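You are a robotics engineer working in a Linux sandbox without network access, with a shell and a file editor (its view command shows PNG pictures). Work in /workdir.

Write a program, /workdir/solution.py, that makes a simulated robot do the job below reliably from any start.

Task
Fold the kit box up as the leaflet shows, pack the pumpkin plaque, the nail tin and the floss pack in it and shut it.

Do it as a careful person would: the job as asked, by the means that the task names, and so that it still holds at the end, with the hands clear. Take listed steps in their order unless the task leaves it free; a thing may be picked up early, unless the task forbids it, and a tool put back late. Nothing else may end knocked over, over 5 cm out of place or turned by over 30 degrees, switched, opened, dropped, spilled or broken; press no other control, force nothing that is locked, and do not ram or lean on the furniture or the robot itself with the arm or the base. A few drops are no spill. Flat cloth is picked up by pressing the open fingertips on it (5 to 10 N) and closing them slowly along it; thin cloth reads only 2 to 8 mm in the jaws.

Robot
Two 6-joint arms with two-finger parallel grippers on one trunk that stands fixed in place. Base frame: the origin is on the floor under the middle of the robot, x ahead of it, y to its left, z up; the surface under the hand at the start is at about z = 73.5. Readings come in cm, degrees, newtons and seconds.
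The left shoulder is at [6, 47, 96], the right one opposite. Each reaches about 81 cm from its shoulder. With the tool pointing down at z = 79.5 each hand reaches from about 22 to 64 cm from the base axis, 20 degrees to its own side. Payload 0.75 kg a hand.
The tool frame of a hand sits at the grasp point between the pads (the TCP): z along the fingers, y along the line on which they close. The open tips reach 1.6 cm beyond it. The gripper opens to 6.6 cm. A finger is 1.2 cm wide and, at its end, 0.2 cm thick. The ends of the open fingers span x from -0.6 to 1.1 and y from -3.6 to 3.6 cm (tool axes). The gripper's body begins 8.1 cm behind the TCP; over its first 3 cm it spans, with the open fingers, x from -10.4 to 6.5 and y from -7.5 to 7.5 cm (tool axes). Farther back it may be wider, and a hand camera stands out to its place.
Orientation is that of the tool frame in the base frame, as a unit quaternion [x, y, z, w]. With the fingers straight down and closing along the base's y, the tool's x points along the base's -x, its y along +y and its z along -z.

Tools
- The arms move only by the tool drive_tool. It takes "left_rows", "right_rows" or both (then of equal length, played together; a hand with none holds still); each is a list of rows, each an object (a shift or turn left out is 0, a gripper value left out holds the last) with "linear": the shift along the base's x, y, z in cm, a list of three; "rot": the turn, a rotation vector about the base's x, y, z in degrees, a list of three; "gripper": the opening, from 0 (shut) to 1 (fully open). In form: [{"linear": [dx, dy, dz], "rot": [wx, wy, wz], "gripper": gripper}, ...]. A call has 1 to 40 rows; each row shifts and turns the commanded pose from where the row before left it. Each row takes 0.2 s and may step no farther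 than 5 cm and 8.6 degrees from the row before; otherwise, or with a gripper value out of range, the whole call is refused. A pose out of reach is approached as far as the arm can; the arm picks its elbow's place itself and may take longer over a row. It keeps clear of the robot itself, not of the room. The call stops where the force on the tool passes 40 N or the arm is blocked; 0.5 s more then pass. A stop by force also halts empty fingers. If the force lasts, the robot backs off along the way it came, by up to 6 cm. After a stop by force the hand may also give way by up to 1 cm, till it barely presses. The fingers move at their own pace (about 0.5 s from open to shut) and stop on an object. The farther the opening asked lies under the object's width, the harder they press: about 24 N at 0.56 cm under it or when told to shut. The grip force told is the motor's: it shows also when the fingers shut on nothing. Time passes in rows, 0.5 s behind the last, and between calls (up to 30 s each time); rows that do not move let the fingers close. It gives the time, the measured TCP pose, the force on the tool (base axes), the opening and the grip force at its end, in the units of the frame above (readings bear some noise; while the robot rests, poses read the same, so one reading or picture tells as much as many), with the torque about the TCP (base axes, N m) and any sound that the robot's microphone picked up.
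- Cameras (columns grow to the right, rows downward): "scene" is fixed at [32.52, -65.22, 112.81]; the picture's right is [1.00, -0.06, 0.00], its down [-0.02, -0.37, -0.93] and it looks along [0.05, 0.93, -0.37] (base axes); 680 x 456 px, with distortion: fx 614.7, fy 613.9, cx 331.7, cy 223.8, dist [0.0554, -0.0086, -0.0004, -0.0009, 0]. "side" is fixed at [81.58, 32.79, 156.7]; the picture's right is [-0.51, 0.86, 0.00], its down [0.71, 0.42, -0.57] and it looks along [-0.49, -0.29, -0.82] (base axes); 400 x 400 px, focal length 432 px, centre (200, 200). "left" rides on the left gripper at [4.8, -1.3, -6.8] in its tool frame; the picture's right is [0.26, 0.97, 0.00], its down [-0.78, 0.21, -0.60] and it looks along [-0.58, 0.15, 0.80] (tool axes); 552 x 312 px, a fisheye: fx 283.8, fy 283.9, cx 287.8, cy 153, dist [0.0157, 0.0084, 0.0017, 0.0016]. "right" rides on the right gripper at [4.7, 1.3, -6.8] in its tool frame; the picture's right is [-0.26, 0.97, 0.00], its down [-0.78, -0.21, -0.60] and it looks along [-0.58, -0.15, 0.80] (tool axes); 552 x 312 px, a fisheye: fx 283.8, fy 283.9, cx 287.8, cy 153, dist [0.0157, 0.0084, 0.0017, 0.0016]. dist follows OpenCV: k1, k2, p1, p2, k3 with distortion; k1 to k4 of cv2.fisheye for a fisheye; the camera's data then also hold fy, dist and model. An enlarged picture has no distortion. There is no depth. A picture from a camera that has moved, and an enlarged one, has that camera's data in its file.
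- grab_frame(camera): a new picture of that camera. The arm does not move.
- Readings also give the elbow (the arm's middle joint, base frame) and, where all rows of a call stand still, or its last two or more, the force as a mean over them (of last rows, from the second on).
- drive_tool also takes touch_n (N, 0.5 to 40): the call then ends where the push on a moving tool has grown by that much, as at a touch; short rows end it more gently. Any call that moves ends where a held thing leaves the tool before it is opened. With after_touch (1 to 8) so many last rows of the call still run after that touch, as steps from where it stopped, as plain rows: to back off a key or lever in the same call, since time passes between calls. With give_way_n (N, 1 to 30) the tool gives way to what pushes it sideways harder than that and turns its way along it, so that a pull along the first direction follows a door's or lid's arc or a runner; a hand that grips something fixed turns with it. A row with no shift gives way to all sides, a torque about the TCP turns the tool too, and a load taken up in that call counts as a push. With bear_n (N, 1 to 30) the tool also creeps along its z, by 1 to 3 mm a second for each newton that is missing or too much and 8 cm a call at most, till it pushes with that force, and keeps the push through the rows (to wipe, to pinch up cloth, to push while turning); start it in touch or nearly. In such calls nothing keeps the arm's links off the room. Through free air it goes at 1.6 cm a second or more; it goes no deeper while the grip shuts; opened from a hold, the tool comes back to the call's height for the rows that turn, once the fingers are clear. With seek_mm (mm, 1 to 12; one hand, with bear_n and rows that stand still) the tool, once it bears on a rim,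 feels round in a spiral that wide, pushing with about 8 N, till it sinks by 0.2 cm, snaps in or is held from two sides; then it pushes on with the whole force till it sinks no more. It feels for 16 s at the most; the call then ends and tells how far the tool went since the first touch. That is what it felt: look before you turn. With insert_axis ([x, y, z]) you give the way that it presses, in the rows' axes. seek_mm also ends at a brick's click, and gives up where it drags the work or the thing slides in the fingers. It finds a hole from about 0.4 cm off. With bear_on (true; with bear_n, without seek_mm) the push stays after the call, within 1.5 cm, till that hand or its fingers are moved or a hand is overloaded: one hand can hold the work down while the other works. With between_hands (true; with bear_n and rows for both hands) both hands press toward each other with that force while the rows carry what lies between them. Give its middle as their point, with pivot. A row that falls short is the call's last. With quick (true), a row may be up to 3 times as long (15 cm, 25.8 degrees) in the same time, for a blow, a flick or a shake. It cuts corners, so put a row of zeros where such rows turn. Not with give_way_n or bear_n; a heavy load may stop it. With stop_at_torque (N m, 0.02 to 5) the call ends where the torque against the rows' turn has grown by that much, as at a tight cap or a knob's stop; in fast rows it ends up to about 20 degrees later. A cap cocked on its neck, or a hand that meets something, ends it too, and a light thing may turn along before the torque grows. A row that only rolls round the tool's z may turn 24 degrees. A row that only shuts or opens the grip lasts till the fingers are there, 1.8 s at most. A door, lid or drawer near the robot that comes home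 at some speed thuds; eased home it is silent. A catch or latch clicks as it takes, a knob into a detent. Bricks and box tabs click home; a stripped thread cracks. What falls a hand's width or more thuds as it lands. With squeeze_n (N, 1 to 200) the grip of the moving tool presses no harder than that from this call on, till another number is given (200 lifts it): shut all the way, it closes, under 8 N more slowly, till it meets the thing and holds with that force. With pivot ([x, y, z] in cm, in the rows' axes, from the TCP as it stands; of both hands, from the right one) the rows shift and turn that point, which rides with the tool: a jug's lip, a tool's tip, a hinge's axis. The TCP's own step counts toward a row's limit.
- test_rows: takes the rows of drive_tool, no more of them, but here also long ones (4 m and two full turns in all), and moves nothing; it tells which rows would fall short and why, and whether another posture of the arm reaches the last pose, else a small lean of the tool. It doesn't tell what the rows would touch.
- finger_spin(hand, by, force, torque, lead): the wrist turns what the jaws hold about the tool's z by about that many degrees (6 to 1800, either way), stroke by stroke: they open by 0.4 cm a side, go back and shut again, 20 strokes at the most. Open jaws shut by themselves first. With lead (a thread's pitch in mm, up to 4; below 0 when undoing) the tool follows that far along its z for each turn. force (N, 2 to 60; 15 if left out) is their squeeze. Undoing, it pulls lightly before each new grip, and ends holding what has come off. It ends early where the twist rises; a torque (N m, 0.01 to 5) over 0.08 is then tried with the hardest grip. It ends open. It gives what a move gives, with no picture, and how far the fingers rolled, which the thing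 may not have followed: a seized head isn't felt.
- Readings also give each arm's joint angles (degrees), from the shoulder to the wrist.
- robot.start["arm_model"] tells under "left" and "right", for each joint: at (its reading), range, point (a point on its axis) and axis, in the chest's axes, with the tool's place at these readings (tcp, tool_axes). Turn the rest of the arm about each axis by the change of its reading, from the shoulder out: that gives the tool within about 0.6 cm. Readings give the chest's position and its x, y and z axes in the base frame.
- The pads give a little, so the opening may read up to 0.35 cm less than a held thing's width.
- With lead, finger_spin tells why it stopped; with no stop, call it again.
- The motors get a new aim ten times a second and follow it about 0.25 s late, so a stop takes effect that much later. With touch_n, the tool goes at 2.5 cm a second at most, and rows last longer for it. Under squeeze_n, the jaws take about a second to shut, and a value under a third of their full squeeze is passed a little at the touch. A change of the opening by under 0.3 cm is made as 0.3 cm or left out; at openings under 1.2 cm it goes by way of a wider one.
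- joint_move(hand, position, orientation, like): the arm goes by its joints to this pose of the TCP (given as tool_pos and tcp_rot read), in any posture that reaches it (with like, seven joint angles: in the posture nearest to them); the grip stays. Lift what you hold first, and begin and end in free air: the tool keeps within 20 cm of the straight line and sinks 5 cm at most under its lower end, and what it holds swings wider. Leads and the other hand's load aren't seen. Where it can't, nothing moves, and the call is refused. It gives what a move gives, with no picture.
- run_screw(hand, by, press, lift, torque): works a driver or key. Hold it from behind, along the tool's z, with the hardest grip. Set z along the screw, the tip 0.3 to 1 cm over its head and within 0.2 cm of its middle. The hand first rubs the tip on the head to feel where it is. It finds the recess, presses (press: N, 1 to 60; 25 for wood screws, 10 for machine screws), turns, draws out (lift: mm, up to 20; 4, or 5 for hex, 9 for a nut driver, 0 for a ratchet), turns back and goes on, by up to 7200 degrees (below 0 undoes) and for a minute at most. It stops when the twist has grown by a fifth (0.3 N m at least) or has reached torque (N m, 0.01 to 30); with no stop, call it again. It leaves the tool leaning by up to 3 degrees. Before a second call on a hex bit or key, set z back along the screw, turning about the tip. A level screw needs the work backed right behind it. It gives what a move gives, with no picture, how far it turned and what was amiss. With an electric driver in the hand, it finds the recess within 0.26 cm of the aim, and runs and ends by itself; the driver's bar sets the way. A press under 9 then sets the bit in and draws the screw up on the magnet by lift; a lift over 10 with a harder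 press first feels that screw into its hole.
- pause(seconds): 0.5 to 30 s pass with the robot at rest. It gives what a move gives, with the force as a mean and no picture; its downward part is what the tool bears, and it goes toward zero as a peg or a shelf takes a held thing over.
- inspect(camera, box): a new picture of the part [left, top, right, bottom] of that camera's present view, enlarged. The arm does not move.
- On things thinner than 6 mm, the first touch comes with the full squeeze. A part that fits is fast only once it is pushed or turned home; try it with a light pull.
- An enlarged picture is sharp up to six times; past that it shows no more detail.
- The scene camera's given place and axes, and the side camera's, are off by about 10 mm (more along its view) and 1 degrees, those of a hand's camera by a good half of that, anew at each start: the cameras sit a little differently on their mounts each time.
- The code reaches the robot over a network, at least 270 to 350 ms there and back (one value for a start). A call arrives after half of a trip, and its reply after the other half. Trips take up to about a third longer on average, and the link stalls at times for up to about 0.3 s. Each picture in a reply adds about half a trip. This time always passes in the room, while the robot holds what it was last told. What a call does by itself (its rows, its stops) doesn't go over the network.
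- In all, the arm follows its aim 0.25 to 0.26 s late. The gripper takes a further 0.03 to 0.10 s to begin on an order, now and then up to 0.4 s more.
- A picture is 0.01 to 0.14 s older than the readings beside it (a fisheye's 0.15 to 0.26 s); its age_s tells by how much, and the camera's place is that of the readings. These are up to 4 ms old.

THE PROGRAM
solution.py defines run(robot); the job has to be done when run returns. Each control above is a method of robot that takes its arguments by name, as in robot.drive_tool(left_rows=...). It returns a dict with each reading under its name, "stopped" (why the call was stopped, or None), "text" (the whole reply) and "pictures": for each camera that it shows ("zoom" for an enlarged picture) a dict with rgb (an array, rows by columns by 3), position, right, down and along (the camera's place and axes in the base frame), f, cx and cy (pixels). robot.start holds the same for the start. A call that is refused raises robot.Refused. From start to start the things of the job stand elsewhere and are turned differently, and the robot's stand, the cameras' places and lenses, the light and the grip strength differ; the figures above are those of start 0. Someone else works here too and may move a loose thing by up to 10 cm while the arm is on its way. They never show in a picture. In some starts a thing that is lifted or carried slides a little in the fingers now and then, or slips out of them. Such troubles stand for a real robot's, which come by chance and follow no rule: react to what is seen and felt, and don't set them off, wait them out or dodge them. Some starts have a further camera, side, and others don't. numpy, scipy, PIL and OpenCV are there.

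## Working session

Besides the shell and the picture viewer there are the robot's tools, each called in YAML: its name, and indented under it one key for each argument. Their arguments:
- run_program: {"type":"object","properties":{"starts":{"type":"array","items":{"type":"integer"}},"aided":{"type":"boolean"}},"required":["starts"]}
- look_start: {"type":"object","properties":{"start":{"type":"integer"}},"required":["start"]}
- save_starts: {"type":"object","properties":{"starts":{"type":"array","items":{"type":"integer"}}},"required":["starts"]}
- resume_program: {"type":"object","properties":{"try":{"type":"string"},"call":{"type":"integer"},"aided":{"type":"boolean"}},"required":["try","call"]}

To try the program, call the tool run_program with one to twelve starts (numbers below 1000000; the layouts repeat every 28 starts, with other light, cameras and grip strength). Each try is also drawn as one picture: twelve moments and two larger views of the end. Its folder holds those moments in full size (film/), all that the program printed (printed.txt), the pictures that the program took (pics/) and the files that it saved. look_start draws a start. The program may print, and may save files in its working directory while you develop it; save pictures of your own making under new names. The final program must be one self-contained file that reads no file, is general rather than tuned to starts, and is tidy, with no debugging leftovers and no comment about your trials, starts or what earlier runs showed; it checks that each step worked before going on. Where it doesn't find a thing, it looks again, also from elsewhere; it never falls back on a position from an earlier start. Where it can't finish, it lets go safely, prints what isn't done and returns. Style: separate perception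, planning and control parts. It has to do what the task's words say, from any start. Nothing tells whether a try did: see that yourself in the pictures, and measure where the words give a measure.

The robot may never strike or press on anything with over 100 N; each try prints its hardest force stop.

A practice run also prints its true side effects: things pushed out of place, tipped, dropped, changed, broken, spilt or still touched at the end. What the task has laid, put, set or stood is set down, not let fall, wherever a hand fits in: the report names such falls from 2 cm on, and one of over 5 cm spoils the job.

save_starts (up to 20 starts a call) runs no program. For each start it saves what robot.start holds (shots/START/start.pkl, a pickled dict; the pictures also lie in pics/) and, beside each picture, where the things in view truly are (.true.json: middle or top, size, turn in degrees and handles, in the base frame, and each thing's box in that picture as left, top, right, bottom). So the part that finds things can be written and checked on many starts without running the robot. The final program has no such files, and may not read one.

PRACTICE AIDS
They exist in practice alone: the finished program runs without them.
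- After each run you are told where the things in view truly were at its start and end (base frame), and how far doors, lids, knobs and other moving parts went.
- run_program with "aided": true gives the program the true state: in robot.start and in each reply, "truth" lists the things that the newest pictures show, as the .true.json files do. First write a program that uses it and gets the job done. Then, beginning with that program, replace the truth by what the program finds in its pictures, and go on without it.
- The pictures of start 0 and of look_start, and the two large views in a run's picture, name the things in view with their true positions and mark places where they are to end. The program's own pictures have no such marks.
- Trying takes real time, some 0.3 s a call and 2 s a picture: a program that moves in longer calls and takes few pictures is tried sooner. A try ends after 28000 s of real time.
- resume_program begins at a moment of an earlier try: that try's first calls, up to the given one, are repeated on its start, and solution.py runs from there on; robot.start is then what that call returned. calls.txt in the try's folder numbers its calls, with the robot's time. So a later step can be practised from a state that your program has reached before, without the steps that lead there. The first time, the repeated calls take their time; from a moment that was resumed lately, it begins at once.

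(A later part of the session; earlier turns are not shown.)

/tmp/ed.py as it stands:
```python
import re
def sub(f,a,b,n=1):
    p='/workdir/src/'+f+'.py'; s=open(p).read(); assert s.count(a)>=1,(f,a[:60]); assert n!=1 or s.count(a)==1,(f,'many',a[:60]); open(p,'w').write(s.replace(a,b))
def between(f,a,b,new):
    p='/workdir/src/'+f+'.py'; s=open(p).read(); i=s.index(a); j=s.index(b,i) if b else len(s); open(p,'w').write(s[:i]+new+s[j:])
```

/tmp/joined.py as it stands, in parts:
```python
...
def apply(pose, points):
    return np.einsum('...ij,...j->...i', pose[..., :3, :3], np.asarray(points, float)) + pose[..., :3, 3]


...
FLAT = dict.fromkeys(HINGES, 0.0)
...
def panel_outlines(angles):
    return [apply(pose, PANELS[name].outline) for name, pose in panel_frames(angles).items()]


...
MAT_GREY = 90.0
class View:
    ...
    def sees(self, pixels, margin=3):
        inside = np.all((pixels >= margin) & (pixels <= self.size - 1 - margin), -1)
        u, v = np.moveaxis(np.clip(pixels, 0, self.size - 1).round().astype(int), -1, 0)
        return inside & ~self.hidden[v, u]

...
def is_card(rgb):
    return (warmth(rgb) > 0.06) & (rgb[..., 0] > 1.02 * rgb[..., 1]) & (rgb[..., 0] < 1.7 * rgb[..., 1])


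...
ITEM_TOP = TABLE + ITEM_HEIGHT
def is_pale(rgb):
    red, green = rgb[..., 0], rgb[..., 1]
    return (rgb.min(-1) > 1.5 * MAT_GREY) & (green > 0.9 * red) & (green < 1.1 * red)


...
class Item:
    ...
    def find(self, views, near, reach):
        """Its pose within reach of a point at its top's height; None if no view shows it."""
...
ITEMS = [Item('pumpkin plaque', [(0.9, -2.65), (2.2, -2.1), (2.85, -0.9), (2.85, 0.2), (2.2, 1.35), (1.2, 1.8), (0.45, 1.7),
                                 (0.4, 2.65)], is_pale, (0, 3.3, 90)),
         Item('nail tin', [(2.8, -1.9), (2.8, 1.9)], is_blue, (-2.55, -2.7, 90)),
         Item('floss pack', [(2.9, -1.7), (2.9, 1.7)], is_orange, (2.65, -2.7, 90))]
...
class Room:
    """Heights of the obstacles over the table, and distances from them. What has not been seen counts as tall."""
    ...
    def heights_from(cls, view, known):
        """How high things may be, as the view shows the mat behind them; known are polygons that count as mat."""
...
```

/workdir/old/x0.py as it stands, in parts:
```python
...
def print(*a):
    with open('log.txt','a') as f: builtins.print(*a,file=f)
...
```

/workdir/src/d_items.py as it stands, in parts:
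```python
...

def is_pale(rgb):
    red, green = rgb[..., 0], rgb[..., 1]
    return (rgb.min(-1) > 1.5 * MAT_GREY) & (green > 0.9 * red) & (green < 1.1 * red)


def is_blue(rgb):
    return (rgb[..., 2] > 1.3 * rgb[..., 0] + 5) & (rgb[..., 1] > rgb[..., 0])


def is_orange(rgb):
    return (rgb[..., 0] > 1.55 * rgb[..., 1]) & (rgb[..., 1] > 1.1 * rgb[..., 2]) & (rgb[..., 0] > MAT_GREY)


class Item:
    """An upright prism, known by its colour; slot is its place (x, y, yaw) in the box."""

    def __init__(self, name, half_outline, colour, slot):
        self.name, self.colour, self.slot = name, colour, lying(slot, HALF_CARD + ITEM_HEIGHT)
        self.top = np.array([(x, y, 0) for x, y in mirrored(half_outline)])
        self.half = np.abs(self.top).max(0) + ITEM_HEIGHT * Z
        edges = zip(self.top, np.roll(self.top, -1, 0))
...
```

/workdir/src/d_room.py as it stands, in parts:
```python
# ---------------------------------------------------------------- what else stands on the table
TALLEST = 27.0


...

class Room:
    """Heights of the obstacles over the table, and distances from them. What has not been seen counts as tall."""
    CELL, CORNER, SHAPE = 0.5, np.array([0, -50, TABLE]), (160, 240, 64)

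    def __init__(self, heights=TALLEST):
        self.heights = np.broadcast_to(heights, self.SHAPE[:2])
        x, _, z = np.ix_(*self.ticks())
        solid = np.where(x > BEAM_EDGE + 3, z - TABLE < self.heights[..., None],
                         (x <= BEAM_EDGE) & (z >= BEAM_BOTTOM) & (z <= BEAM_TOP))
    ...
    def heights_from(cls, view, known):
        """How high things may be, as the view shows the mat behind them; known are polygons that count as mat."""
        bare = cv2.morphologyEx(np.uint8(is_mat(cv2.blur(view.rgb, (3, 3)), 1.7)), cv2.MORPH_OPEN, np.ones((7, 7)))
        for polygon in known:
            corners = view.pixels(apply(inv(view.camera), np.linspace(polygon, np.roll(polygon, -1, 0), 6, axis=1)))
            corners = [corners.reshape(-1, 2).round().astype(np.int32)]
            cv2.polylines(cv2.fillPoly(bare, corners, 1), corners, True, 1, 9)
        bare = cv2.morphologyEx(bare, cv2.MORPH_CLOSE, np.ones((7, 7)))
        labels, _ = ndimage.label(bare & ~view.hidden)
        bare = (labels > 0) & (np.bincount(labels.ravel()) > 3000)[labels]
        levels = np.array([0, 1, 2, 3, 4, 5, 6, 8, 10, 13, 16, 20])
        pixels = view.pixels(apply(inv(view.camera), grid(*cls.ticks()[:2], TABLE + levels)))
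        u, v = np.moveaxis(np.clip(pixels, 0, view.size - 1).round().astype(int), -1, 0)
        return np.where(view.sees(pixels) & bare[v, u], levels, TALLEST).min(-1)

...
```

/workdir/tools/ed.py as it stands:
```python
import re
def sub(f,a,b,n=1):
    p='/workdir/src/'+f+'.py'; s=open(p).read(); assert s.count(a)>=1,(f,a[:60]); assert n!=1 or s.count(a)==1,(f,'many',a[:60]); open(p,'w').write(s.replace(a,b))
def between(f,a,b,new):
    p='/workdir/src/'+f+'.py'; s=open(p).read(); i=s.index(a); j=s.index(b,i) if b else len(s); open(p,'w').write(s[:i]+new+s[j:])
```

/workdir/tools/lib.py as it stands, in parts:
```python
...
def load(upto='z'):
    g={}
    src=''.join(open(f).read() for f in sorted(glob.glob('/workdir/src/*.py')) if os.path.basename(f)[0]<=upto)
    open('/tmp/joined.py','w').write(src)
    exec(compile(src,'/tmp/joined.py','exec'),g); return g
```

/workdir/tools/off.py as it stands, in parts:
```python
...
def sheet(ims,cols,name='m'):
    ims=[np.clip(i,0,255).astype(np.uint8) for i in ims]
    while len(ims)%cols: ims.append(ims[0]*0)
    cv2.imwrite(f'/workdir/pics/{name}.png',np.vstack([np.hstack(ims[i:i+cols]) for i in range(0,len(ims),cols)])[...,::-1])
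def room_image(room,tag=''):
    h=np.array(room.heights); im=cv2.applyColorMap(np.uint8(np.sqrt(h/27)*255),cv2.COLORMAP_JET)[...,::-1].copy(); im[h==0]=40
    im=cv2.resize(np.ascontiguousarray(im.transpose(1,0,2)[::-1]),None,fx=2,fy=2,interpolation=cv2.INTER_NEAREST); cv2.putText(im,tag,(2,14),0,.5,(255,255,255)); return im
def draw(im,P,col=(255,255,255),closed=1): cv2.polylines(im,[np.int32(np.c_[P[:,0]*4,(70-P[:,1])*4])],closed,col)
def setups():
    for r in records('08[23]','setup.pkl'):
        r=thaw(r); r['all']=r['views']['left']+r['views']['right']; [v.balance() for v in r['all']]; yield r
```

```bash
cd /workdir && grep -h -E "(ls|rs)=" runs/085_start24/log.txt | cut -c1-90 | head -60; for s in 0 2 6 10 11 13 19; do echo "== $s"; grep -h -E "^[0-9]+ (press|hoist|scoop)[0-9]+ m[-0-9.]+ (ls|rs)=[0-9/]+ e" runs/085_start$s/log.txt | awk '{printf "%s:%s ", $2, $4}'; echo; done
```

```text
88 scoop3 m1.0 rs=22/22 e [0.0 -0.1 0.0] 1.00/273/78
99 hoist3 m0.7 rs=35/35 e [0.1 -0.0 0.3] 0.99/386/77
109 press19 m0.0 rs=59/60 e [0.1 -0.0 0.4] 0.93/273/85
126 press21 m3.3 rs=74/76 e [-0.1 0.0 0.3] 0.90/198/41
136 press20 m3.4 rs=82/83 e [-0.0 0.0 -0.1] 0.93/253/51
158 scoop3 m2.6 ls=20/20 e [-0.0 -0.1 -0.2] 0.93/306/65
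169 hoist3 m2.8 ls=30/28 e [-0.0 -0.1 0.0] 0.97/271/49
180 hoist3 m2.7 ls=33/32 e [0.0 -0.1 0.2] 0.96/277/56
190 press20 m2.2 ls=38/34 e [-0.1 -0.1 0.6] 0.98/246/45
200 press19 m2.2 ls=78/79 e [-0.1 -0.0 0.1] 0.87/220/56 OFF lbe0/-26
210 press20 m1.9 ls=83/85 e [-0.1 -0.1 0.5] 0.88/234/62 OFF lbe0/-6
264 left ls=72/73 e [0.1 -0.0 0.0] 0.91/322/65
273 press13 m1.6 ls=72/73 lfe=25/24 e [0.0 -0.1 -0.0] 0.92/343/19
282 press13 m3.6 ls=69/70 lfe=38/39 e [0.1 -0.2 0.4] 0.88/323/17
292 press19 m4.8 ls=63/64 lfe=73/74 e [0.1 -0.1 0.3] 0.87/332/16
300 press5 m2.7 ls=72/73 e [-0.0 -0.0 0.3] 0.88/341/60
309 press13 m2.1 ls=72/74 lbe=24/23 e [0.0 0.0 -0.5] 0.90/314/18
318 press13 m2.7 ls=72/74 lbe=37/36 e [-0.1 0.0 0.5] 0.88/245/18
328 press19 m3.2 ls=63/64 lbe=72/71 e [-0.1 -0.0 -0.1] 0.89/264/8
330 left rs=80/81 e [-0.1 -0.1 -0.4] 0.80/253/61
366 press13 m-0.2 rs=82/83 rfe=25/25 e [-0.0 -0.1 -0.2] 0.85/290/11
375 press14 m2.0 rs=82/83 rfe=40/41 e [0.1 -0.2 -0.3] 0.88/187/18
387 press18 m3.6 rs=70/70 rfe=73/74 e [0.0 -0.1 -0.2] 0.94/338/6 0.88/561/24
396 press12 m1.8 rs=82/84 rbe=24/23 e [-0.0 -0.1 -0.2] 0.84/265/15
405 press14 m3.0 rs=82/83 rbe=40/39 e [-0.1 -0.1 -0.5] 0.89/240/9
422 press18 m2.0 rs=68/68 rbe=77/76 e [-0.1 0.1 0.3] 0.92/259/7
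424 left ls=63/63 lfe=68/69 e [-0.0 0.0 0.3] 0.88/271/18
434 press20 m2.0 ls=72/73 lfe=58/58 e [-0.1 -0.0 -0.2] 0.89/284/7
444 press20 m3.8 ls=61/61 lfe=80/81 e [-0.1 -0.0 0.4] 0.87/250/21
454 press20 m5.2 ls=60/60 lfe=90/90 e [0.0 -0.1 0.2] 0.93/358/8
456 left rs=69/68 rfe=72/74 e [-0.0 -0.1 0.2] 0.95/277/22
466 press20 m5.0 rs=67/68 rfe=88/90 e [0.1 -0.1 0.0] 0.91/321/9
468 left ls=59/60 e [0.1 -0.2 -0.1] 0.90/280/66
476 press5 m2.2 ls=73/74 e [-0.1 0.0 -0.6] 0.89/333/75
484 press5 m3.6 ls=73/74 e [-0.0 0.0 -0.4] 0.91/347/78
492 press5 m3.8 ls=73/74 e [-0.1 0.0 -0.2] 0.90/345/77
== 0
scoop3:ls=18/19 hoist3:ls=30/31 press20:ls=61/62 press21:ls=72/74 press20:ls=78/80 press20:ls=81/84 scoop3:rs=20/21 hoist3:rs=32/32 press20:rs=61/61 press21:rs=76/76 press19:rs=81/82 press5:ls=84/85 press5:rs=81/82 press5:rs=82/82 
== 2
scoop3:rs=15/15 hoist3:rs=29/28 hoist3:rs=40/39 press19:rs=63/63 press21:rs=61/62 press21:rs=77/78 press19:rs=81/84 scoop3:ls=21/21 hoist3:ls=31/32 press20:ls=59/59 press21:ls=72/74 press20:ls=80/83 press20:ls=86/86 press5:ls=86/87 press5:rs=83/84 
== 6
scoop3:rs=18/18 hoist3:rs=30/31 press20:rs=59/59 press21:rs=74/76 press20:rs=80/83 scoop3:ls=21/22 hoist3:ls=27/27 hoist3:ls=40/41 press19:ls=62/62 press21:ls=77/78 press19:ls=88/83 press5:ls=82/84 press5:rs=81/83 press5:rs=82/83 press5:ls=87/84 press5:rs=81/83 press5:rs=81/83 press5:rs=82/83 
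== 10
scoop3:rs=20/20 hoist3:rs=29/29 hoist3:rs=37/37 press19:rs=61/61 press21:rs=76/77 press19:rs=82/83 scoop3:ls=20/21 hoist3:ls=32/33 press20:ls=58/59 press21:ls=75/76 press19:ls=82/84 press5:ls=83/84 press5:rs=82/83 press5:ls=86/84 
== 11
scoop3:rs=16/16 hoist3:rs=30/30 hoist3:rs=39/40 press19:rs=63/64 press21:rs=76/77 press19:rs=80/82 scoop3:ls=21/21 hoist3:ls=33/33 press20:ls=62/60 press21:ls=78/77 press19:ls=80/82 press5:ls=82/83 press5:rs=81/82 press5:rs=81/82 
== 13
scoop3:ls=1/0 scoop3:ls=21/21 hoist3:ls=31/31 press20:ls=60/60 press22:ls=77/78 press19:ls=82/83 scoop3:rs=19/19 hoist3:rs=29/29 hoist3:rs=54/54 press16:rs=68/69 press20:rs=79/80 press20:rs=83/84 press5:ls=82/84 press5:rs=83/84 press5:ls=83/84 press5:rs=83/84 press5:ls=83/84 press5:rs=83/84 press5:rs=84/84 
== 19
scoop3:ls=19/19 hoist3:ls=30/30 hoist3:ls=39/39 press19:ls=63/62 press21:ls=76/77 press19:ls=82/83 scoop3:rs=16/15 hoist3:rs=29/29 hoist3:rs=37/38 press19:rs=59/60 press21:rs=74/76 press20:rs=81/82 press5:ls=85/83 press5:rs=82/83 
```

```bash
cd /workdir && awk '$1>=205 && $1<=266' runs/085_start24/log.txt | cut -c1-170; awk '$1>=330 && $1<=366' runs/085_start24/log.txt | cut -c1-170; grep -h -E "^[0-9]+ (place|lead|slide)" runs/085_start{0,6,10,13}/log.txt | cut -c1-130
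```

```text
210 press20 m1.9 ls=83/85 e [-0.1 -0.1 0.5] 0.88/234/62 OFF lbe0/-6
210 place [31.5 25.3 80.7] -> [34.5 23.3 -7.3] -4.0 -> 2.8 2.8
217 lead13 m0.9 e [-0.1 0.0 -0.1] 0.76/243/99 OFF ls83/73
235 STOP stopped in row 3 (left hand): the force on the tool passed its limit at 40 N (the readings are from after the 
235 WITHDRAW Trouble('a move fell short: stopped in row 3 (left hand): the force on the tool passed its limit at 40 N (the readings are from after the stop); the c
240 scoop3 m2.8 in=8/8 e [0.0 -0.2 -0.5] 0.80/366/28 OFF ls83/73
251 hoist3 m2.8 in=19/21 e [0.1 -0.1 -0.5] 0.75/362/12 OFF ls83/73
262 hoist3 m2.8 in=31/32 e [0.1 -0.1 0.1] 0.75/362/38 OFF ls83/73
264 left ls=72/73 e [0.1 -0.0 0.0] 0.91/322/65
330 left rs=80/81 e [-0.1 -0.1 -0.4] 0.80/253/61
330 place [38.0 24.9 -1.2] -> [30.5 18.9 46.8] -0.4 -> 2.4 -1.1
332 WITHDRAW Trouble("a move fell short: row 2 (row 2: the arm would meet the robot's body; short by 0.8 cm and 0.0 degrees)")
339 lead8 m-0.7 e [-0.0 -0.2 -0.5] 0.11/27/99 0.89/495/99
339 place [38.1 24.8 -1.4] -> [30.6 18.8 46.6] -0.2 -> 2.4 -1.0
341 WITHDRAW Trouble("a move fell short: row 2 (row 2: the arm would meet the robot's body; short by 0.9 cm and 0.0 degrees)")
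348 lead8 m-0.6 e [-0.0 -0.2 -0.5] 0.12/29/99 0.90/498/99
348 place [38.1 24.8 -1.4] -> [30.6 18.8 46.6] -0.2 -> 2.4 -1.0
350 WITHDRAW Trouble("a move fell short: row 2 (row 2: the arm would meet the robot's body; short by 0.8 cm and 0.0 degrees)")
357 lead8 m-0.6 e [0.0 -0.2 -0.5] 0.13/32/99 0.90/501/99
366 press13 m-0.2 rs=82/83 rfe=25/25 e [-0.0 -0.1 -0.2] 0.85/290/11
68 place [45.3 12.3 -6.1] -> [39.3 12.3 -6.1] 0.2 -> 3.0 2.1
76 slide5 m5.0 e [0.0 -0.0 -0.1] 0.99/335/99
108 place [44.2 11.5 -5.3] -> [36.7 15.5 34.7] -0.3 -> 5.9 5.7
115 lead6 m2.0 e [-0.1 0.1 0.1] 0.93/276/99
199 place [35.8 15.3 33.8] -> [40.3 21.3 -30.2] -2.4 -> 6.0 6.0
206 lead9 m1.2 e [-0.1 -0.0 -0.1] 0.88/231/99
391 place [41.5 23.7 -46.2] -> [41.5 19.7 17.8] -1.3 -> 5.2 2.4
398 lead9 m-0.5 e [-0.1 -0.1 0.3] 0.83/230/99 OFF lbe77/60 in44/52
431 place [41.5 20.0 18.7] -> [40.0 16.0 -5.3] -3.5 -> 3.2 
438 lead4 m4.6 e [-0.0 0.1 -0.2] 0.82/298/99 OFF lbe77/60 in44/52
111 place [31.7 15.7 36.6] -> [36.2 15.7 52.6] -1.3 -> 5.7 5.7
119 lead4 m1.1 e [0.1 0.2 0.6] 0.88/278/99
193 place [37.5 17.4 53.7] -> [33.0 15.4 -10.3] -2.4 -> 3.7 3.7
200 lead9 m1.2 e [-0.0 0.2 -0.6] 0.92/316/99
265 place [32.2 18.7 -6.5] -> [35.2 14.7 9.5] 0.0 -> 4.9 2.1
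272 lead3 m6.2 e [0.0 -0.1 -0.1] 0.91/254/99
461 place [34.9 14.5 7.6] -> [37.9 12.5 -0.4] 0.4 -> 2.5 
468 lead3 m1.2 e [0.0 -0.0 0.1] 0.82/301/99 OFF lbe76/66
539 place [38.6 11.7 3.6] -> [37.1 13.7 3.6] 0.1 -> 1.6 
546 lead2 m3.9 e [0.0 0.1 -0.4] 0.81/287/99 OFF rfe97/89 to6/-1 in19/29
608 place [38.2 12.5 6.4] -> [36.7 12.5 -1.6] -0.2 -> 2.1 
615 lead2 m2.4 e [-0.0 -0.0 -0.3] 0.79/298/99 OFF rfe97/89 to7/-2 in17/28
677 place [38.2 11.0 0.9] -> [36.7 13.0 0.9] 1.0 -> 1.9 
684 lead2 m2.5 e [0.0 0.0 0.4] 0.81/300/99 OFF to5/-2 in21/30
739 place [34.6 10.0 9.3] -> [34.6 2.0 -22.7] -3.1 -> 3.2 3.2
746 lead5 m0.8 e [0.0 0.0 -0.5] 0.81/248/99
813 place [37.2 0.6 -22.9] -> [40.2 4.6 33.1] -1.2 -> 3.6 2.1
820 lead8 m2.4 e [0.0 0.0 -0.5] 0.69/232/99
862 place [39.3 3.7 35.3] -> [42.3 5.7 35.3] 0.6 -> 3.1 3.0
869 lead3 m4.0 e [-0.0 0.0 0.3] 0.71/196/99
901 place [40.3 2.8 44.3] -> [41.8 4.8 36.3] -0.4 -> 2.9 2.9
908 lead2 m2.3 e [-0.0 0.1 0.2] 0.71/176/99
918 place [40.6 3.6 41.8] -> [42.1 5.6 33.8] 0.4 -> 3.0 3.0
925 lead2 m3.0 e [-0.0 0.1 -0.6] 0.76/214/99
59 place [32.6 25.6 10.3] -> [41.6 23.6 10.3] 0.7 -> 2.4 1.5
67 slide7 m2.5 e [0.1 -0.0 0.7] 1.00/329/99
140 place [36.6 23.7 10.5] -> [39.6 21.7 50.5] 0.3 -> 5.8 5.5
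147 lead6 m4.2 e [-0.1 0.2 0.6] 0.94/229/99
210 place [41.8 24.0 49.7] -> [44.8 28.0 -14.3] -2.6 -> 5.5 5.5
217 lead9 m1.9 e [-0.1 0.0 0.6] 0.87/279/99 OFF lbe0/-6
341 place [46.7 30.0 -20.0] -> [45.2 22.0 20.0] -0.9 -> 4.9 2.2
348 lead6 m3.4 e [-0.0 -0.1 0.9] 0.83/250/99 OFF lfe78/65
423 place [44.4 21.1 13.8] -> [35.4 23.1 -2.2] -3.7 -> 1.0 
430 lead7 m1.1 e [0.1 -0.1 0.5] 0.83/258/99
430 place [35.4 23.1 -2.2] -> [35.4 23.1 -2.2] 1.0 -> 1.0 
486 place [35.6 25.8 -0.7] -> [37.1 21.8 -0.7] 0.2 -> 2.0 
493 lead3 m2.0 e [0.1 -0.1 0.6] 0.79/269/99 OFF to7/15
536 place [36.3 21.3 0.3] -> [39.3 13.3 40.3] -0.7 -> 5.8 2.1
543 lead6 m3.5 e [-0.0 -0.0 1.1] 0.78/296/99
553 place [40.2 13.0 40.3] -> [47.7 13.0 0.3] -4.8 -> 2.7 2.7
560 lead6 m3.5 e [0.1 0.1 0.2] 0.61/189/99
603 place [49.6 12.5 -3.1] -> [48.1 14.5 4.9] -1.0 -> 3.4 3.1
610 lead2 m6.7 e [0.0 0.1 0.3] 0.66/197/99
632 place [48.5 14.6 5.3] -> [48.5 16.6 53.3] 0.2 -> 2.5 2.0
639 lead7 m4.4 e [-0.1 0.1 0.7] 0.68/231/99
703 place [47.9 12.5 60.6] -> [47.9 26.5 -3.4] -2.5 -> 6.0 5.5
710 lead11 m2.6 e [0.0 0.0 0.3] 0.62/276/99
818 place [47.7 24.5 -3.3] -> [49.2 24.5 -3.3] 0.5 -> 1.7 
825 lead2 m1.8 e [-0.0 -0.0 0.0] 0.67/279/99
131 place [33.7 25.1 54.6] -> [33.7 19.1 38.6] -1.5 -> 4.7 3.6
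138 lead4 m2.6 e [-0.0 0.0 0.7] 0.99/309/99 OFF lbe0/-7
211 place [31.9 18.1 37.2] -> [31.9 18.1 77.2] -1.7 -> 1.1 1.1
218 lead6 m2.0 e [-0.0 -0.1 0.9] 0.89/281/99
281 place [30.9 18.0 84.9] -> [39.9 16.0 84.9] -3.5 -> 4.3 1.7
288 lead7 m1.1 e [0.1 -0.1 0.2] 0.90/276/99
418 place [40.0 16.1 87.8] -> [35.5 8.1 -0.2] -3.6 -> 1.4 
425 lead12 m2.3 e [-0.0 -0.1 0.6] 0.67/220/99 OFF lbe79/72
488 place [33.8 2.9 16.4] -> [33.8 2.9 8.4] 0.6 -> 1.8 0.9
495 lead2 m1.8 e [0.0 0.1 0.6] 0.81/299/99 OFF to4/23 in88/65
513 place [33.3 3.2 8.4] -> [34.8 3.2 0.4] -0.8 -> 0.6 
520 lead2 m1.6 e [0.0 0.0 0.3] 0.83/228/99 OFF to4/23 in88/65
520 place [34.7 2.9 0.3] -> [34.7 2.9 0.3] 0.6 -> 0.6 
595 place [32.3 -2.0 11.9] -> [33.8 4.0 11.9] -3.4 -> 2.1 1.7
602 lead4 m2.0 e [0.0 0.1 0.7] 0.84/261/99 OFF fr57/51 to2/23 in88/65
620 place [33.3 4.0 11.6] -> [34.8 2.0 3.6] -1.3 -> 0.3 
627 lead2 m1.1 e [0.1 0.1 0.5] 0.84/274/99 OFF fr57/50 to2/23 in88/65
627 place [35.0 1.9 3.5] -> [35.0 1.9 3.5] 0.4 -> 0.4 
701 place [33.0 -2.4 19.7] -> [36.0 15.6 35.7] -3.6 -> 5.7 3.9
709 lead11 m1.6 e [0.0 0.0 0.1] 0.86/305/99 OFF to40/23 in56/65 lbe73/65
745 place [39.7 22.5 -3.0] -> [39.7 22.5 -3.0] -3.6 -> -3.6 
```

```bash
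cd /workdir && cat src/c_view.py src/d_fit.py
```

```text
# ================================================================ perception
MAT_GREY = 90.0


class View:
    """A hand camera's picture. told is the camera's pose as the robot tells it, camera the best guess of it."""

    def __init__(self, picture, opening=OPEN):
        self.rgb, self.opening = np.asarray(picture['rgb'], np.float32), opening
        self.told = frame(np.column_stack([picture[k] for k in ('right', 'down', 'along')]), picture['position'])
        self.camera = self.told
        self.focal = np.array([picture['f'], picture.get('fy', picture['f'])])
        self.centre = np.array([picture['cx'], picture['cy']])
        self.terms = np.r_[np.array(picture['dist'], float)[3::-1], 1]
        self.size = np.array(self.rgb.shape[1::-1])
        self.fingers = self.hidden = np.zeros(self.rgb.shape[:2], bool)

    def seen_from(self, camera):
        """A view that stands for the same camera at another pose."""
        view = copy.copy(self)
        view.camera, view.hidden = camera, self.fingers
        return view

    def pixels(self, points):
        """Where the fisheye shows these points (camera coordinates)."""
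        x, y, z = np.moveaxis(points, -1, 0)
        r = np.hypot(x, y) + 1e-9
        t = np.minimum(np.arctan2(r, z), 1.5)
        return points[..., :2] * (t * np.polyval(self.terms, t * t) / r)[..., None] * self.focal + self.centre

    def sees(self, pixels, margin=3):
        inside = np.all((pixels >= margin) & (pixels <= self.size - 1 - margin), -1)
        u, v = np.moveaxis(np.clip(pixels, 0, self.size - 1).round().astype(int), -1, 0)
        return inside & ~self.hidden[v, u]

    def sample(self, pixels):
        if pixels.size == 0:
            return np.zeros(pixels.shape[:-1] + (3,), np.float32)
        return cv2.remap(self.rgb, pixels.astype(np.float32), None, cv2.INTER_LINEAR, borderMode=cv2.BORDER_REPLICATE)

    def points_at(self, height):
        """For each pixel, the point of this height that it looks at; far off where it looks upward."""
        plane = (grid(*map(np.arange, self.size)).transpose(1, 0, 2) - self.centre) / self.focal
        t = np.linspace(0, 1.5, 100)
        t = np.interp(norm(plane, axis=-1, keepdims=True), t * np.polyval(self.terms, t * t), t)
        rays = np.dstack([unit(plane) * np.sin(t), np.cos(t)]) @ self.camera[:3, :3].T
        return self.camera[:3, 3] + rays * (self.camera[2, 3] - height) / np.maximum(-rays[..., 2:], 0.01)

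    def hide_fingers(self, lens, opening, margin):
        mask = np.zeros(self.rgb.shape[:2], np.uint8)
        for sign in (-1, 1):
            hull = cv2.convexHull(self.pixels(apply(inv(lens), finger_hull(sign, opening))).round().astype(np.int32))
            cv2.fillPoly(mask, [hull], 1)
            cv2.polylines(mask, [hull], True, 1, 2 * margin)
        self.fingers = self.hidden = mask > 0

    def hide_beam(self):
        behind = np.minimum(self.points_at(BEAM_TOP)[..., 0], self.points_at(BEAM_BOTTOM)[..., 0]) < BEAM_EDGE + 0.5
        self.hidden = self.fingers | behind

    def balance(self):
        """Take the light's colour and strength out, so that the dark mat shows as MAT_GREY."""
        shown = self.rgb[~self.hidden]
        grey = shown[(shown.max(1) < 140) & (np.ptp(shown, axis=1) < 0.28 * shown.max(1))]
        if len(grey) > 2000:
            self.rgb = self.rgb * (MAT_GREY / np.median(grey, 0))


class Chart:
    """A square grid on a level plane, round the origin of a frame. A picture shows on it as if all lay flat."""

    def __init__(self, pose, half, cell):
        self.pose, self.half, self.cell = pose, half, cell
        self.ticks = np.arange(-half, half + cell / 2, cell)

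    def colours(self, view):
        points = grid(self.ticks, self.ticks, [0])[:, :, 0]
        pixels = view.pixels(apply(inv(view.camera) @ self.pose, points))
        return view.sample(pixels), view.sees(pixels)

    def cells(self, view, points):
        """The grid coordinates at which the view shows these points (in the chart's frame)."""
        eye = apply(inv(self.pose), view.camera[:3, 3])
        scale = eye[2] / np.maximum(eye[2] - points[..., 2:], 0.1 * eye[2])
        return (eye[:2] + (points[..., :2] - eye[:2]) * scale + self.half) / self.cell

    def shadow(self, view, polygons):
        """The cells in which the view shows these polygons."""
        mask = np.zeros((len(self.ticks),) * 2, np.uint8)
        for polygon in polygons:
            cv2.fillPoly(mask, [(16 * self.cells(view, polygon)[:, ::-1]).round().astype(np.int32)], 1, shift=4)
        return mask.astype(np.float32)


def best_match(views, pose, polygons, votes_for, half, cell, reach, yaws, pull=0.0, ring=0.0):
    """The pose near the given one at which the polygons cover most votes in the views; also those votes, in cm^2.

    Votes in a ring round the polygons count against a pose, and pull draws the match toward the given pose.
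    """
    wide, narrow = Chart(pose, half + reach, cell), Chart(pose, half, cell)
    votes = [np.float32(seen * votes_for(rgb)) for rgb, seen in map(wide.colours, views)]
    shifts = grid(*[np.arange(-reach, reach + cell / 2, cell)] * 2, [0])[:, :, 0]
    disc = cv2.getStructuringElement(cv2.MORPH_ELLIPSE, (2 * round(ring / cell) + 1,) * 2)
    best = (-np.inf, pose)
    for yaw in yaws:
        shadows = [narrow.shadow(view, [polygon @ turn(Z, yaw).T for polygon in polygons]) for view in views]
        score = sum(cv2.matchTemplate(vote, 2 * shadow - cv2.dilate(shadow, disc), cv2.TM_CCORR)
                    for vote, shadow in zip(votes, shadows))
        score = score * cell ** 2 - pull * (norm(shifts, axis=-1) + abs(yaw) / 5)
        at = np.unravel_index(score.argmax(), score.shape)
        best = max(best, (score[at], pose @ frame(turn(Z, yaw), shifts[at])), key=lambda match: match[0])
    return best[1], best[0]


def warmth(rgb):
    """About 0 for grey, white and green, 0.1 to 0.25 for the card, more for orange."""
    return (rgb[..., 0] - rgb[..., 2]) / (rgb.sum(-1) + 40)


def is_card(rgb):
    return (warmth(rgb) > 0.06) & (rgb[..., 0] > 1.02 * rgb[..., 1]) & (rgb[..., 0] < 1.7 * rgb[..., 1])


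def card_votes(rgb):
    return 2.0 * is_card(rgb) - 1


# ---------------------------------------------------------------- the box in pictures
def first_hits(eye, points, frames):
    """For each panel, where the ray from the eye through each point meets it (1 at the point)."""
    hits = np.full((len(PANELS), len(points)), np.inf)
    for row, (name, panel) in zip(hits, PANELS.items()):
        axes, origin = frames[name][:3, :3], frames[name][:3, 3]
        start, way = (eye - origin) @ axes, (points - eye) @ axes
        t = (np.sign(start[2]) * HALF_CARD - start[2]) / (way[:, 2] + 1e-9)
        xy = start[:2] + t[:, None] * way[:, :2]
        near = np.flatnonzero((t > 0) & np.all((xy > panel.corners.min(0)) & (xy < panel.corners.max(0)), 1))
        met = near[panel.holds(xy[near])] if len(near) else near
        row[met] = t[met]
    return hits


class Rims:
    """The card's edges that a view should show (of the panels numbered in only), as points in its picture."""

    def __init__(self, view, box, angles, only=range(len(PANELS))):
        self.view, self.frames, self.to_camera = view, panel_frames(angles), inv(view.camera) @ box
        eye = inv(self.to_camera)[:3, 3]
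        index = np.flatnonzero(np.isin(BORDER_OWNER, only))
        poses, cut = border_frames(self.frames)[index], BORDER_CUT[index]
        middle, face = apply(poses, BORDER_POINT[index]), poses[:, :3, 2]
        normal = apply(poses, BORDER_NORMAL[index]) - poses[:, :3, 3]
        facing, onto = (np.sum(direction * unit(eye - middle), 1) for direction in (face, normal))
        face = face * np.sign(facing)[:, None]
        points = middle + HALF_CARD * face
        outward = np.where((onto > 0.5)[:, None], -face, normal)
        pixels, along, out = (view.pixels(apply(self.to_camera, points + 0.02 * direction))
                              for direction in (0, np.cross(face, normal), outward))
        across = unit((along - pixels) @ [[0, 1], [-1, 0]])
        across *= np.sign(np.sum((out - pixels) * across, 1))[:, None]
        grazing = np.abs(facing) < 0.12
        shown = np.flatnonzero(view.sees(pixels) & (~grazing | cut & (onto > 0.5)))
        hits, beside = np.split(first_hits(eye, np.vstack([points[shown], (points + 0.2 * outward)[shown]]), self.frames), 2, 1)
        hits[BORDER_OWNER[index[shown]], np.arange(len(shown))] = np.inf
        backed = beside.min(0, initial=np.inf) < np.inf
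        keep = (hits.min(0, initial=np.inf) > 0.99) & (cut[shown] | ~backed)
        shown, backed = shown[keep], backed[keep]
        self.owner, self.points = BORDER_OWNER[index[shown]], points[shown]
        self.pixels, self.across = pixels[shown], across[shown]
        self.backed, self.either_way = backed, grazing[shown] | backed & (onto[shown] < 0.2)

    def measure(self, reach):
        """How far (pixels) from each point the picture has a fitting edge, and its contrast."""
        blur, steps = max(0.8, reach / 12), np.arange(-reach - 4, reach + 4.1, 0.5)
        pixels = self.pixels[:, None] + self.across[:, None] * steps[:, None]
        rgb = ndimage.gaussian_filter1d(self.view.sample(pixels), 2 * blur, axis=1)
        slope, inner, outer = -np.gradient(rgb, axis=1)[:, 8:-8] * 5 * blur, rgb[:, 4:-12], rgb[:, 12:-4]
        inward = np.maximum(slope[..., 0], slope[..., 0] - slope[..., 2]) / (inner[..., 0] + 30) * (warmth(inner) > 0.035)
        outward = -slope[..., 0] / (outer[..., 0] + 30) * (warmth(outer) > 0.035) * self.either_way[:, None]
        contrast = np.maximum(inward, outward) * self.view.sees(pixels[:, 8:-8])
        steps, rows = steps[8:-8], np.arange(len(pixels))
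        peak = (contrast >= np.roll(contrast, 1, 1)) & (contrast >= np.roll(contrast, -1, 1))
        merit = peak * np.sqrt(np.maximum(contrast, 0)) * (1 - 0.6 * (steps / (reach + 1)) ** 2)
        best = merit[:, 1:-1].argmax(1) + 1
        a, b, c = (contrast[rows, best + i] for i in (-1, 0, 1))
        return steps[best] + 0.5 * np.clip(0.5 * (a - c) / (a - 2 * b + c - 1e-9), -1, 1), b * peak[rows, best]

    def support(self):
        offset, contrast = self.measure(3)
        return np.sum(np.minimum(contrast / 0.15, 1) * np.exp(-(offset / 2.5) ** 2) - 0.35)

    def jacobian(self, hinges):
        """How far each point moves across its edge with the box's twist and with the hinges' angles."""
        local = apply(self.to_camera, self.points)
        pull = np.stack([np.sum((self.view.pixels(local + 1e-3 * way) - self.pixels) * self.across, 1) * 1e3
                         for way in self.to_camera[:3, :3].T], 1)
        columns = [pull, np.radians(np.cross(self.points, pull))]
        for name in hinges:
            axis, point = self.frames[name][:3, :3] @ PANELS[name].axis, apply(self.frames[name], PANELS[name].hinge)
            columns.append(np.radians(np.cross(self.points - point, pull) @ axis) * np.isin(self.owner, moved_by(name)))
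        return np.column_stack(columns)


Fit = namedtuple('Fit', 'box angles covariance share count')


def fit_rims(views, box, angles, box_slack, slack, reach, only=range(len(PANELS))):
    """Move the box and its hinges till the rims lie on the pictures' edges.

    box_slack and slack are the standard deviations of the box's twist and of the hinges that may move.
    """
    prior = 1 / np.r_[box_slack, list(slack.values())] ** 2
    x = np.zeros(len(prior))

    def state():
        return box @ twist(x[:6]), {**angles, **{name: angles[name] + d for name, d in zip(slack, x[6:])}}

    for reach in [r for r in (40, 30, 20, 14, 9, 6, 4, 3, 2.5) if r <= reach]:
        rims = [Rims(view, *state(), only) for view in views]
        offset, contrast = np.hstack([part.measure(reach) for part in rims])
        jacobian, scale, step = np.vstack([part.jacobian(slack) for part in rims]), max(0.7, reach / 5), 0 * x
        for _ in range(6):
            miss = offset - jacobian @ step
            weight = np.clip(contrast / 0.15, 0, 1) * (contrast > 0.04) / (1 + (miss / scale) ** 2) / (2 * scale) ** 2
            information = jacobian.T @ (jacobian * weight[:, None]) + np.diag(prior)
            step = np.linalg.solve(information, jacobian.T @ (weight * offset) - prior * x)
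        x = x + step
    found = (np.abs(miss) < 1.5) & (contrast > 0.04)
    return Fit(*state(), inv(information), found.sum() / max(len(found), 1), int(found.sum()))


class Likeness:
    """How well the views show the box at a pose, for any angles: by the card's area and by its edges."""

    def __init__(self, views, box):
        self.views, self.box, self.chart = views, box, Chart(box, 40, 0.25)
        self.votes = [seen * card_votes(rgb) for rgb, seen in map(self.chart.colours, views)]

    def __call__(self, angles, only=range(len(PANELS))):
        outlines = panel_outlines(angles)
        return sum(np.sum(votes * self.chart.shadow(view, outlines)) * self.chart.cell ** 2
                   + Rims(view, self.box, angles, only).support() for view, votes in zip(self.views, self.votes))

    def best_angle(self, angles, hinge, low, high):
        """The angle of a hinge that fits best, and by how much it beats the clearly different ones."""
        trials = np.arange(low, high + 0.1, 2.0)
        merits = np.array([self({**angles, hinge: trial}, moved_by(hinge)) for trial in trials])
        best = merits.argmax()
        return trials[best], merits[best] - merits[np.abs(trials - trials[best]) > 11].max(initial=-np.inf)


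def find_blank(views):
    """The flat blank's rough pose, anywhere in front of the robot."""
    return best_match(views, lying((38, 14, 0), BOX_LEVEL), panel_outlines(FLAT), card_votes, 36, 1.0, 24,
                      range(-180, 180, 5), ring=2)[0]


def locate_box(views, guess, angles, reach, sweep):
    """The box's pose to half a centimetre or so, within reach and sweep of the guess."""
    outlines = panel_outlines(angles)
    if reach > 4:
        guess, _ = best_match(views, guess, outlines, card_votes, 40, 1.0, reach, np.arange(-sweep, sweep + 1, 3), 0.3)
        reach, sweep = 3, 6
    return best_match(views, guess, outlines, card_votes, 40, 0.5, reach, np.arange(-sweep, sweep + 1, 1.5), 0.5)


def track_box(views, guess, angles, ranges, reach=4, sweep=15):
    """Fit the box to the views; the hinges in ranges may stand anywhere in theirs. Gives the fit and its least lead."""
    box, _ = locate_box(views, guess, angles, reach, sweep)
    known = [n for n in range(len(PANELS)) if n not in moved_by(*ranges)]
    slack = {name: 3 for name in HINGES if angles[name] or angles.get(PANELS[name].parent) and name in EARS}
    box = fit_rims(views, box, angles, [0.7, 0.7, 0.01, 0.01, 0.01, 2], slack, 9, known).box
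    angles, leads = dict(angles), {}
    for _ in range(1 + (len(ranges) > 1)):
        likeness = Likeness(views, box)
        for hinge, (low, high) in ranges.items():
            angles[hinge], leads[hinge] = likeness.best_angle(angles, hinge, low, high)
        fit = fit_rims(views, box, angles, [0.4, 0.4, 0.05, 0.1, 0.1, 1.5], {**slack, **dict.fromkeys(ranges, 4)}, 6)
        box = lying(place_of(fit.box), BOX_LEVEL)
        angles.update({hinge: fit.angles[hinge] for hinge in ranges})
    return fit._replace(box=box, angles=angles), min(leads.values(), default=np.inf)


def doubt_left(views, box, angles, hinges):
    """How ill the views would tell the box's place and the hinges' angles; about 1 for each that they tell fairly."""
    fair = np.r_[0.06, 0.06, 0.25, np.ones(len(hinges))]
    information = np.eye(len(fair)) / 100
    for view in views:
        rims = Rims(view, box, angles)
        jacobian = np.delete(rims.jacobian(hinges), [2, 3, 4], 1) * fair * np.where(rims.backed, 0.15, 0.5)[:, None]
        information += jacobian.T @ jacobian
    return np.sqrt(np.diag(inv(information))).sum()
```

```bash
cd /workdir && ls runs/08[2345]*/setup.pkl /tmp/H_*; cat > /tmp/v.py <<'E'
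ims=[]
for r in setups():
    if r['run'].endswith(('start13','start6','start8','start15')):
        print(r['run'],len(r['all']))
        ims=[cv2.resize(v.rgb,None,fx=.55,fy=.55,interpolation=cv2.INTER_AREA) for v in r['all']]; break
sheet(ims,5)
E
tools/py /tmp/v.py
```

```text
/tmp/H_082_start13.pkl
/tmp/H_083_start0.pkl
/tmp/H_083_start10.pkl
/tmp/H_083_start11.pkl
/tmp/H_083_start19.pkl
/tmp/H_083_start6.pkl
runs/082_start13/setup.pkl
runs/083_start0/setup.pkl
runs/083_start10/setup.pkl
runs/083_start11/setup.pkl
runs/083_start19/setup.pkl
runs/083_start6/setup.pkl
082_start13 19
```

View /workdir/pics/m.png

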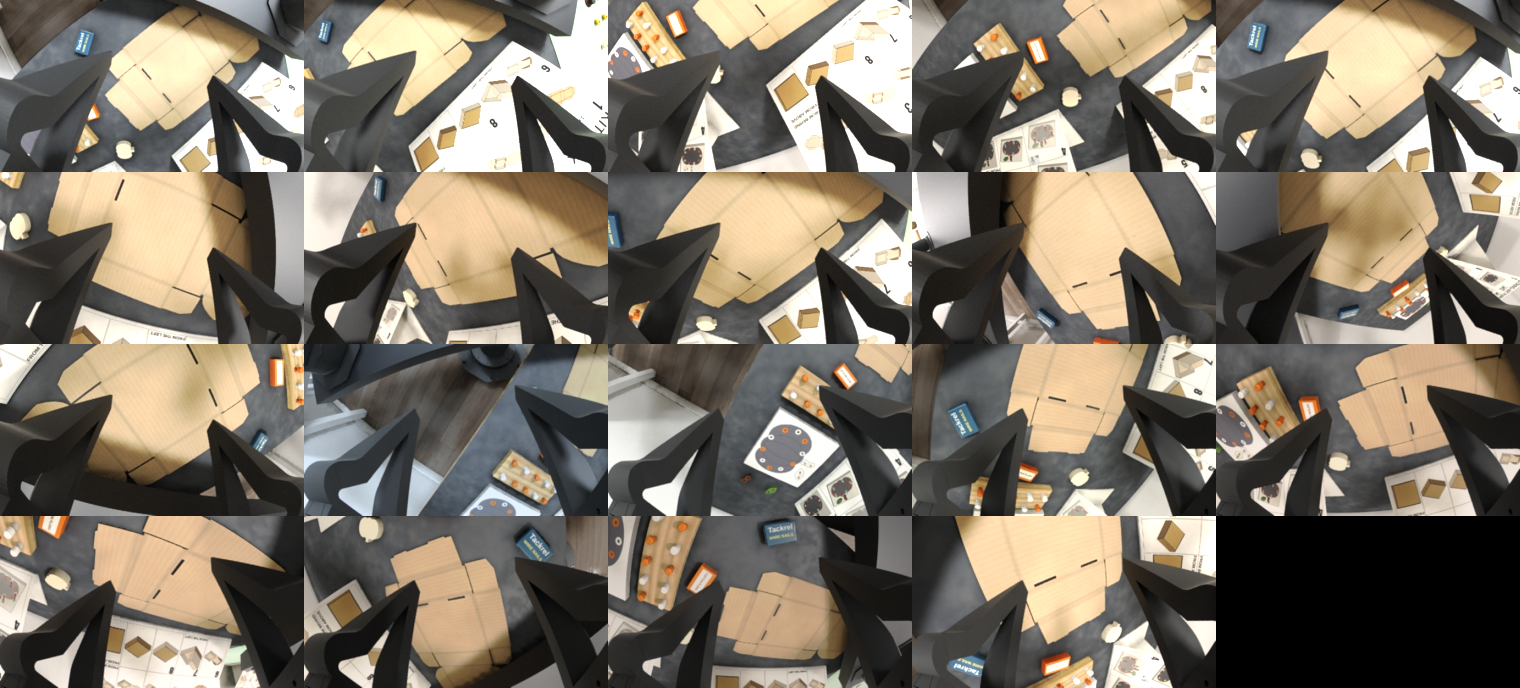

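```bash
cd /workdir && cp -r src /workdir/old/src_085 && cat > /tmp/ed1.py <<'E'
from ed import *
sub('d_room','TALLEST = 27.0\n','TALLEST, LOW = 27.0, 5.0\n')
between('d_room','class Room:','class Room:','''def is_pale(rgb):
    red, green = rgb[..., 0], rgb[..., 1]
    return (rgb.min(-1) > 1.5 * MAT_GREY) & (green > 0.9 * red) & (green < 1.1 * red)


def large_parts(mask, least):
    """The numbered regions of a mask; those of fewer pixels are left out."""
    labels, _ = ndimage.label(mask)
    return labels * (np.bincount(labels.ravel()) > least)[labels]


def sheets_in(view):
    """Where a view shows large pale things such as the leaflet; nothing else on the table stands tall."""
    labels, mask = large_parts(is_pale(view.rgb) & ~is_card(view.rgb), 500), np.zeros(view.hidden.shape, np.uint8)
    for label in np.unique(labels)[1:]:
        cv2.fillPoly(mask, [cv2.convexHull(np.argwhere(labels == label)[:, ::-1].astype(np.int32))], 1)
    return cv2.dilate(cv2.morphologyEx(mask, cv2.MORPH_CLOSE, np.ones((31, 31))), np.ones((7, 7))) > 0


''')
between('d_room','        labels, _ = ndimage.label(bare & ~view.hidden)','        levels =','''        bare, low = (large_parts(mask & ~view.hidden, 3000) > 0 for mask in (bare > 0, ~sheets_in(view)))
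''')
sub('d_room','view.sees(pixels) & bare[v, u], levels','view.sees(pixels) & (bare[v, u] | low[v, u] & (levels >= LOW)), levels')
between('d_items','def is_pale','def is_blue','')
E
PYTHONPATH=tools python3 /tmp/ed1.py && cat > /tmp/v.py <<'E'
ims=[];old=[]
for r in setups():
    H,box=pickle.load(open('/tmp/H_%s.pkl'%r['run'],'rb'))
    old.append(room_image(Room(ndimage.grey_opening(H[1],6)),r['run'][4:])[60:440,20:])
    known=[apply(box,o) for o in panel_outlines(FLAT)]
    items={}
    for it in ITEMS:
        p=it.find(r['all'],(40,0,ITEM_TOP),32)
        if p is not None: items[it.name]=p; known+=[apply(p,f) for f in it.faces]
    Hn=np.sort([Room.heights_from(v,known) for v in r['all']],0)[:3]
    pickle.dump((Hn,box,items),open('/tmp/H2_%s.pkl'%r['run'],'wb'))
    im=room_image(Room(ndimage.grey_opening(Hn[1],6)),r['run'][4:])
    for o in known: draw(im,o)
    ims.append(im[60:440,20:])
sheet([cv2.resize(i,None,fx=.8,fy=.8) for i in old+ims],6)
E
tools/py /tmp/v.py
```

```text
Traceback (most recent call last):
  File "<string>", line 1, in <module>
    from off import *; exec(compile(open(sys.argv[1]).read() if len(sys.argv)>1 else sys.stdin.read(),'script','exec'))
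    ^^^^^^^^^^^^^^^^^
  File "/workdir/tools/off.py", line 5, in <module>
    open('/tmp/joined.py','w').write(_src); exec(compile(_src,'/tmp/joined.py','exec'))
                                            ~~~~^^^^^^^^^^^^^^^^^^^^^^^^^^^^^^^^^^^^^^^
  File "/tmp/joined.py", line 637, in <module>
    (0.4, 2.65)], is_pale, (0, 3.3, 90)),
                  ^^^^^^^
NameError: name 'is_pale' is not defined
```

View /workdir/pics/m.png

```text
The path /workdir/pics/m.png does not exist. Please provide a valid path.
```

```bash
cd /workdir && git -C /workdir status >/dev/null 2>&1; mv src/d_room.py src/d_h_room.py && ls src && tools/py /tmp/v.py
```

```text
a_geom.py
b_model.py
b_robot.py
c_view.py
d_fit.py
d_h_room.py
d_items.py
e_calib.py
f_strokes.py
f_strokes2.py
g_plan.py
h_ctrl.py
i_crew.py
j_look.py
k_job.py
```

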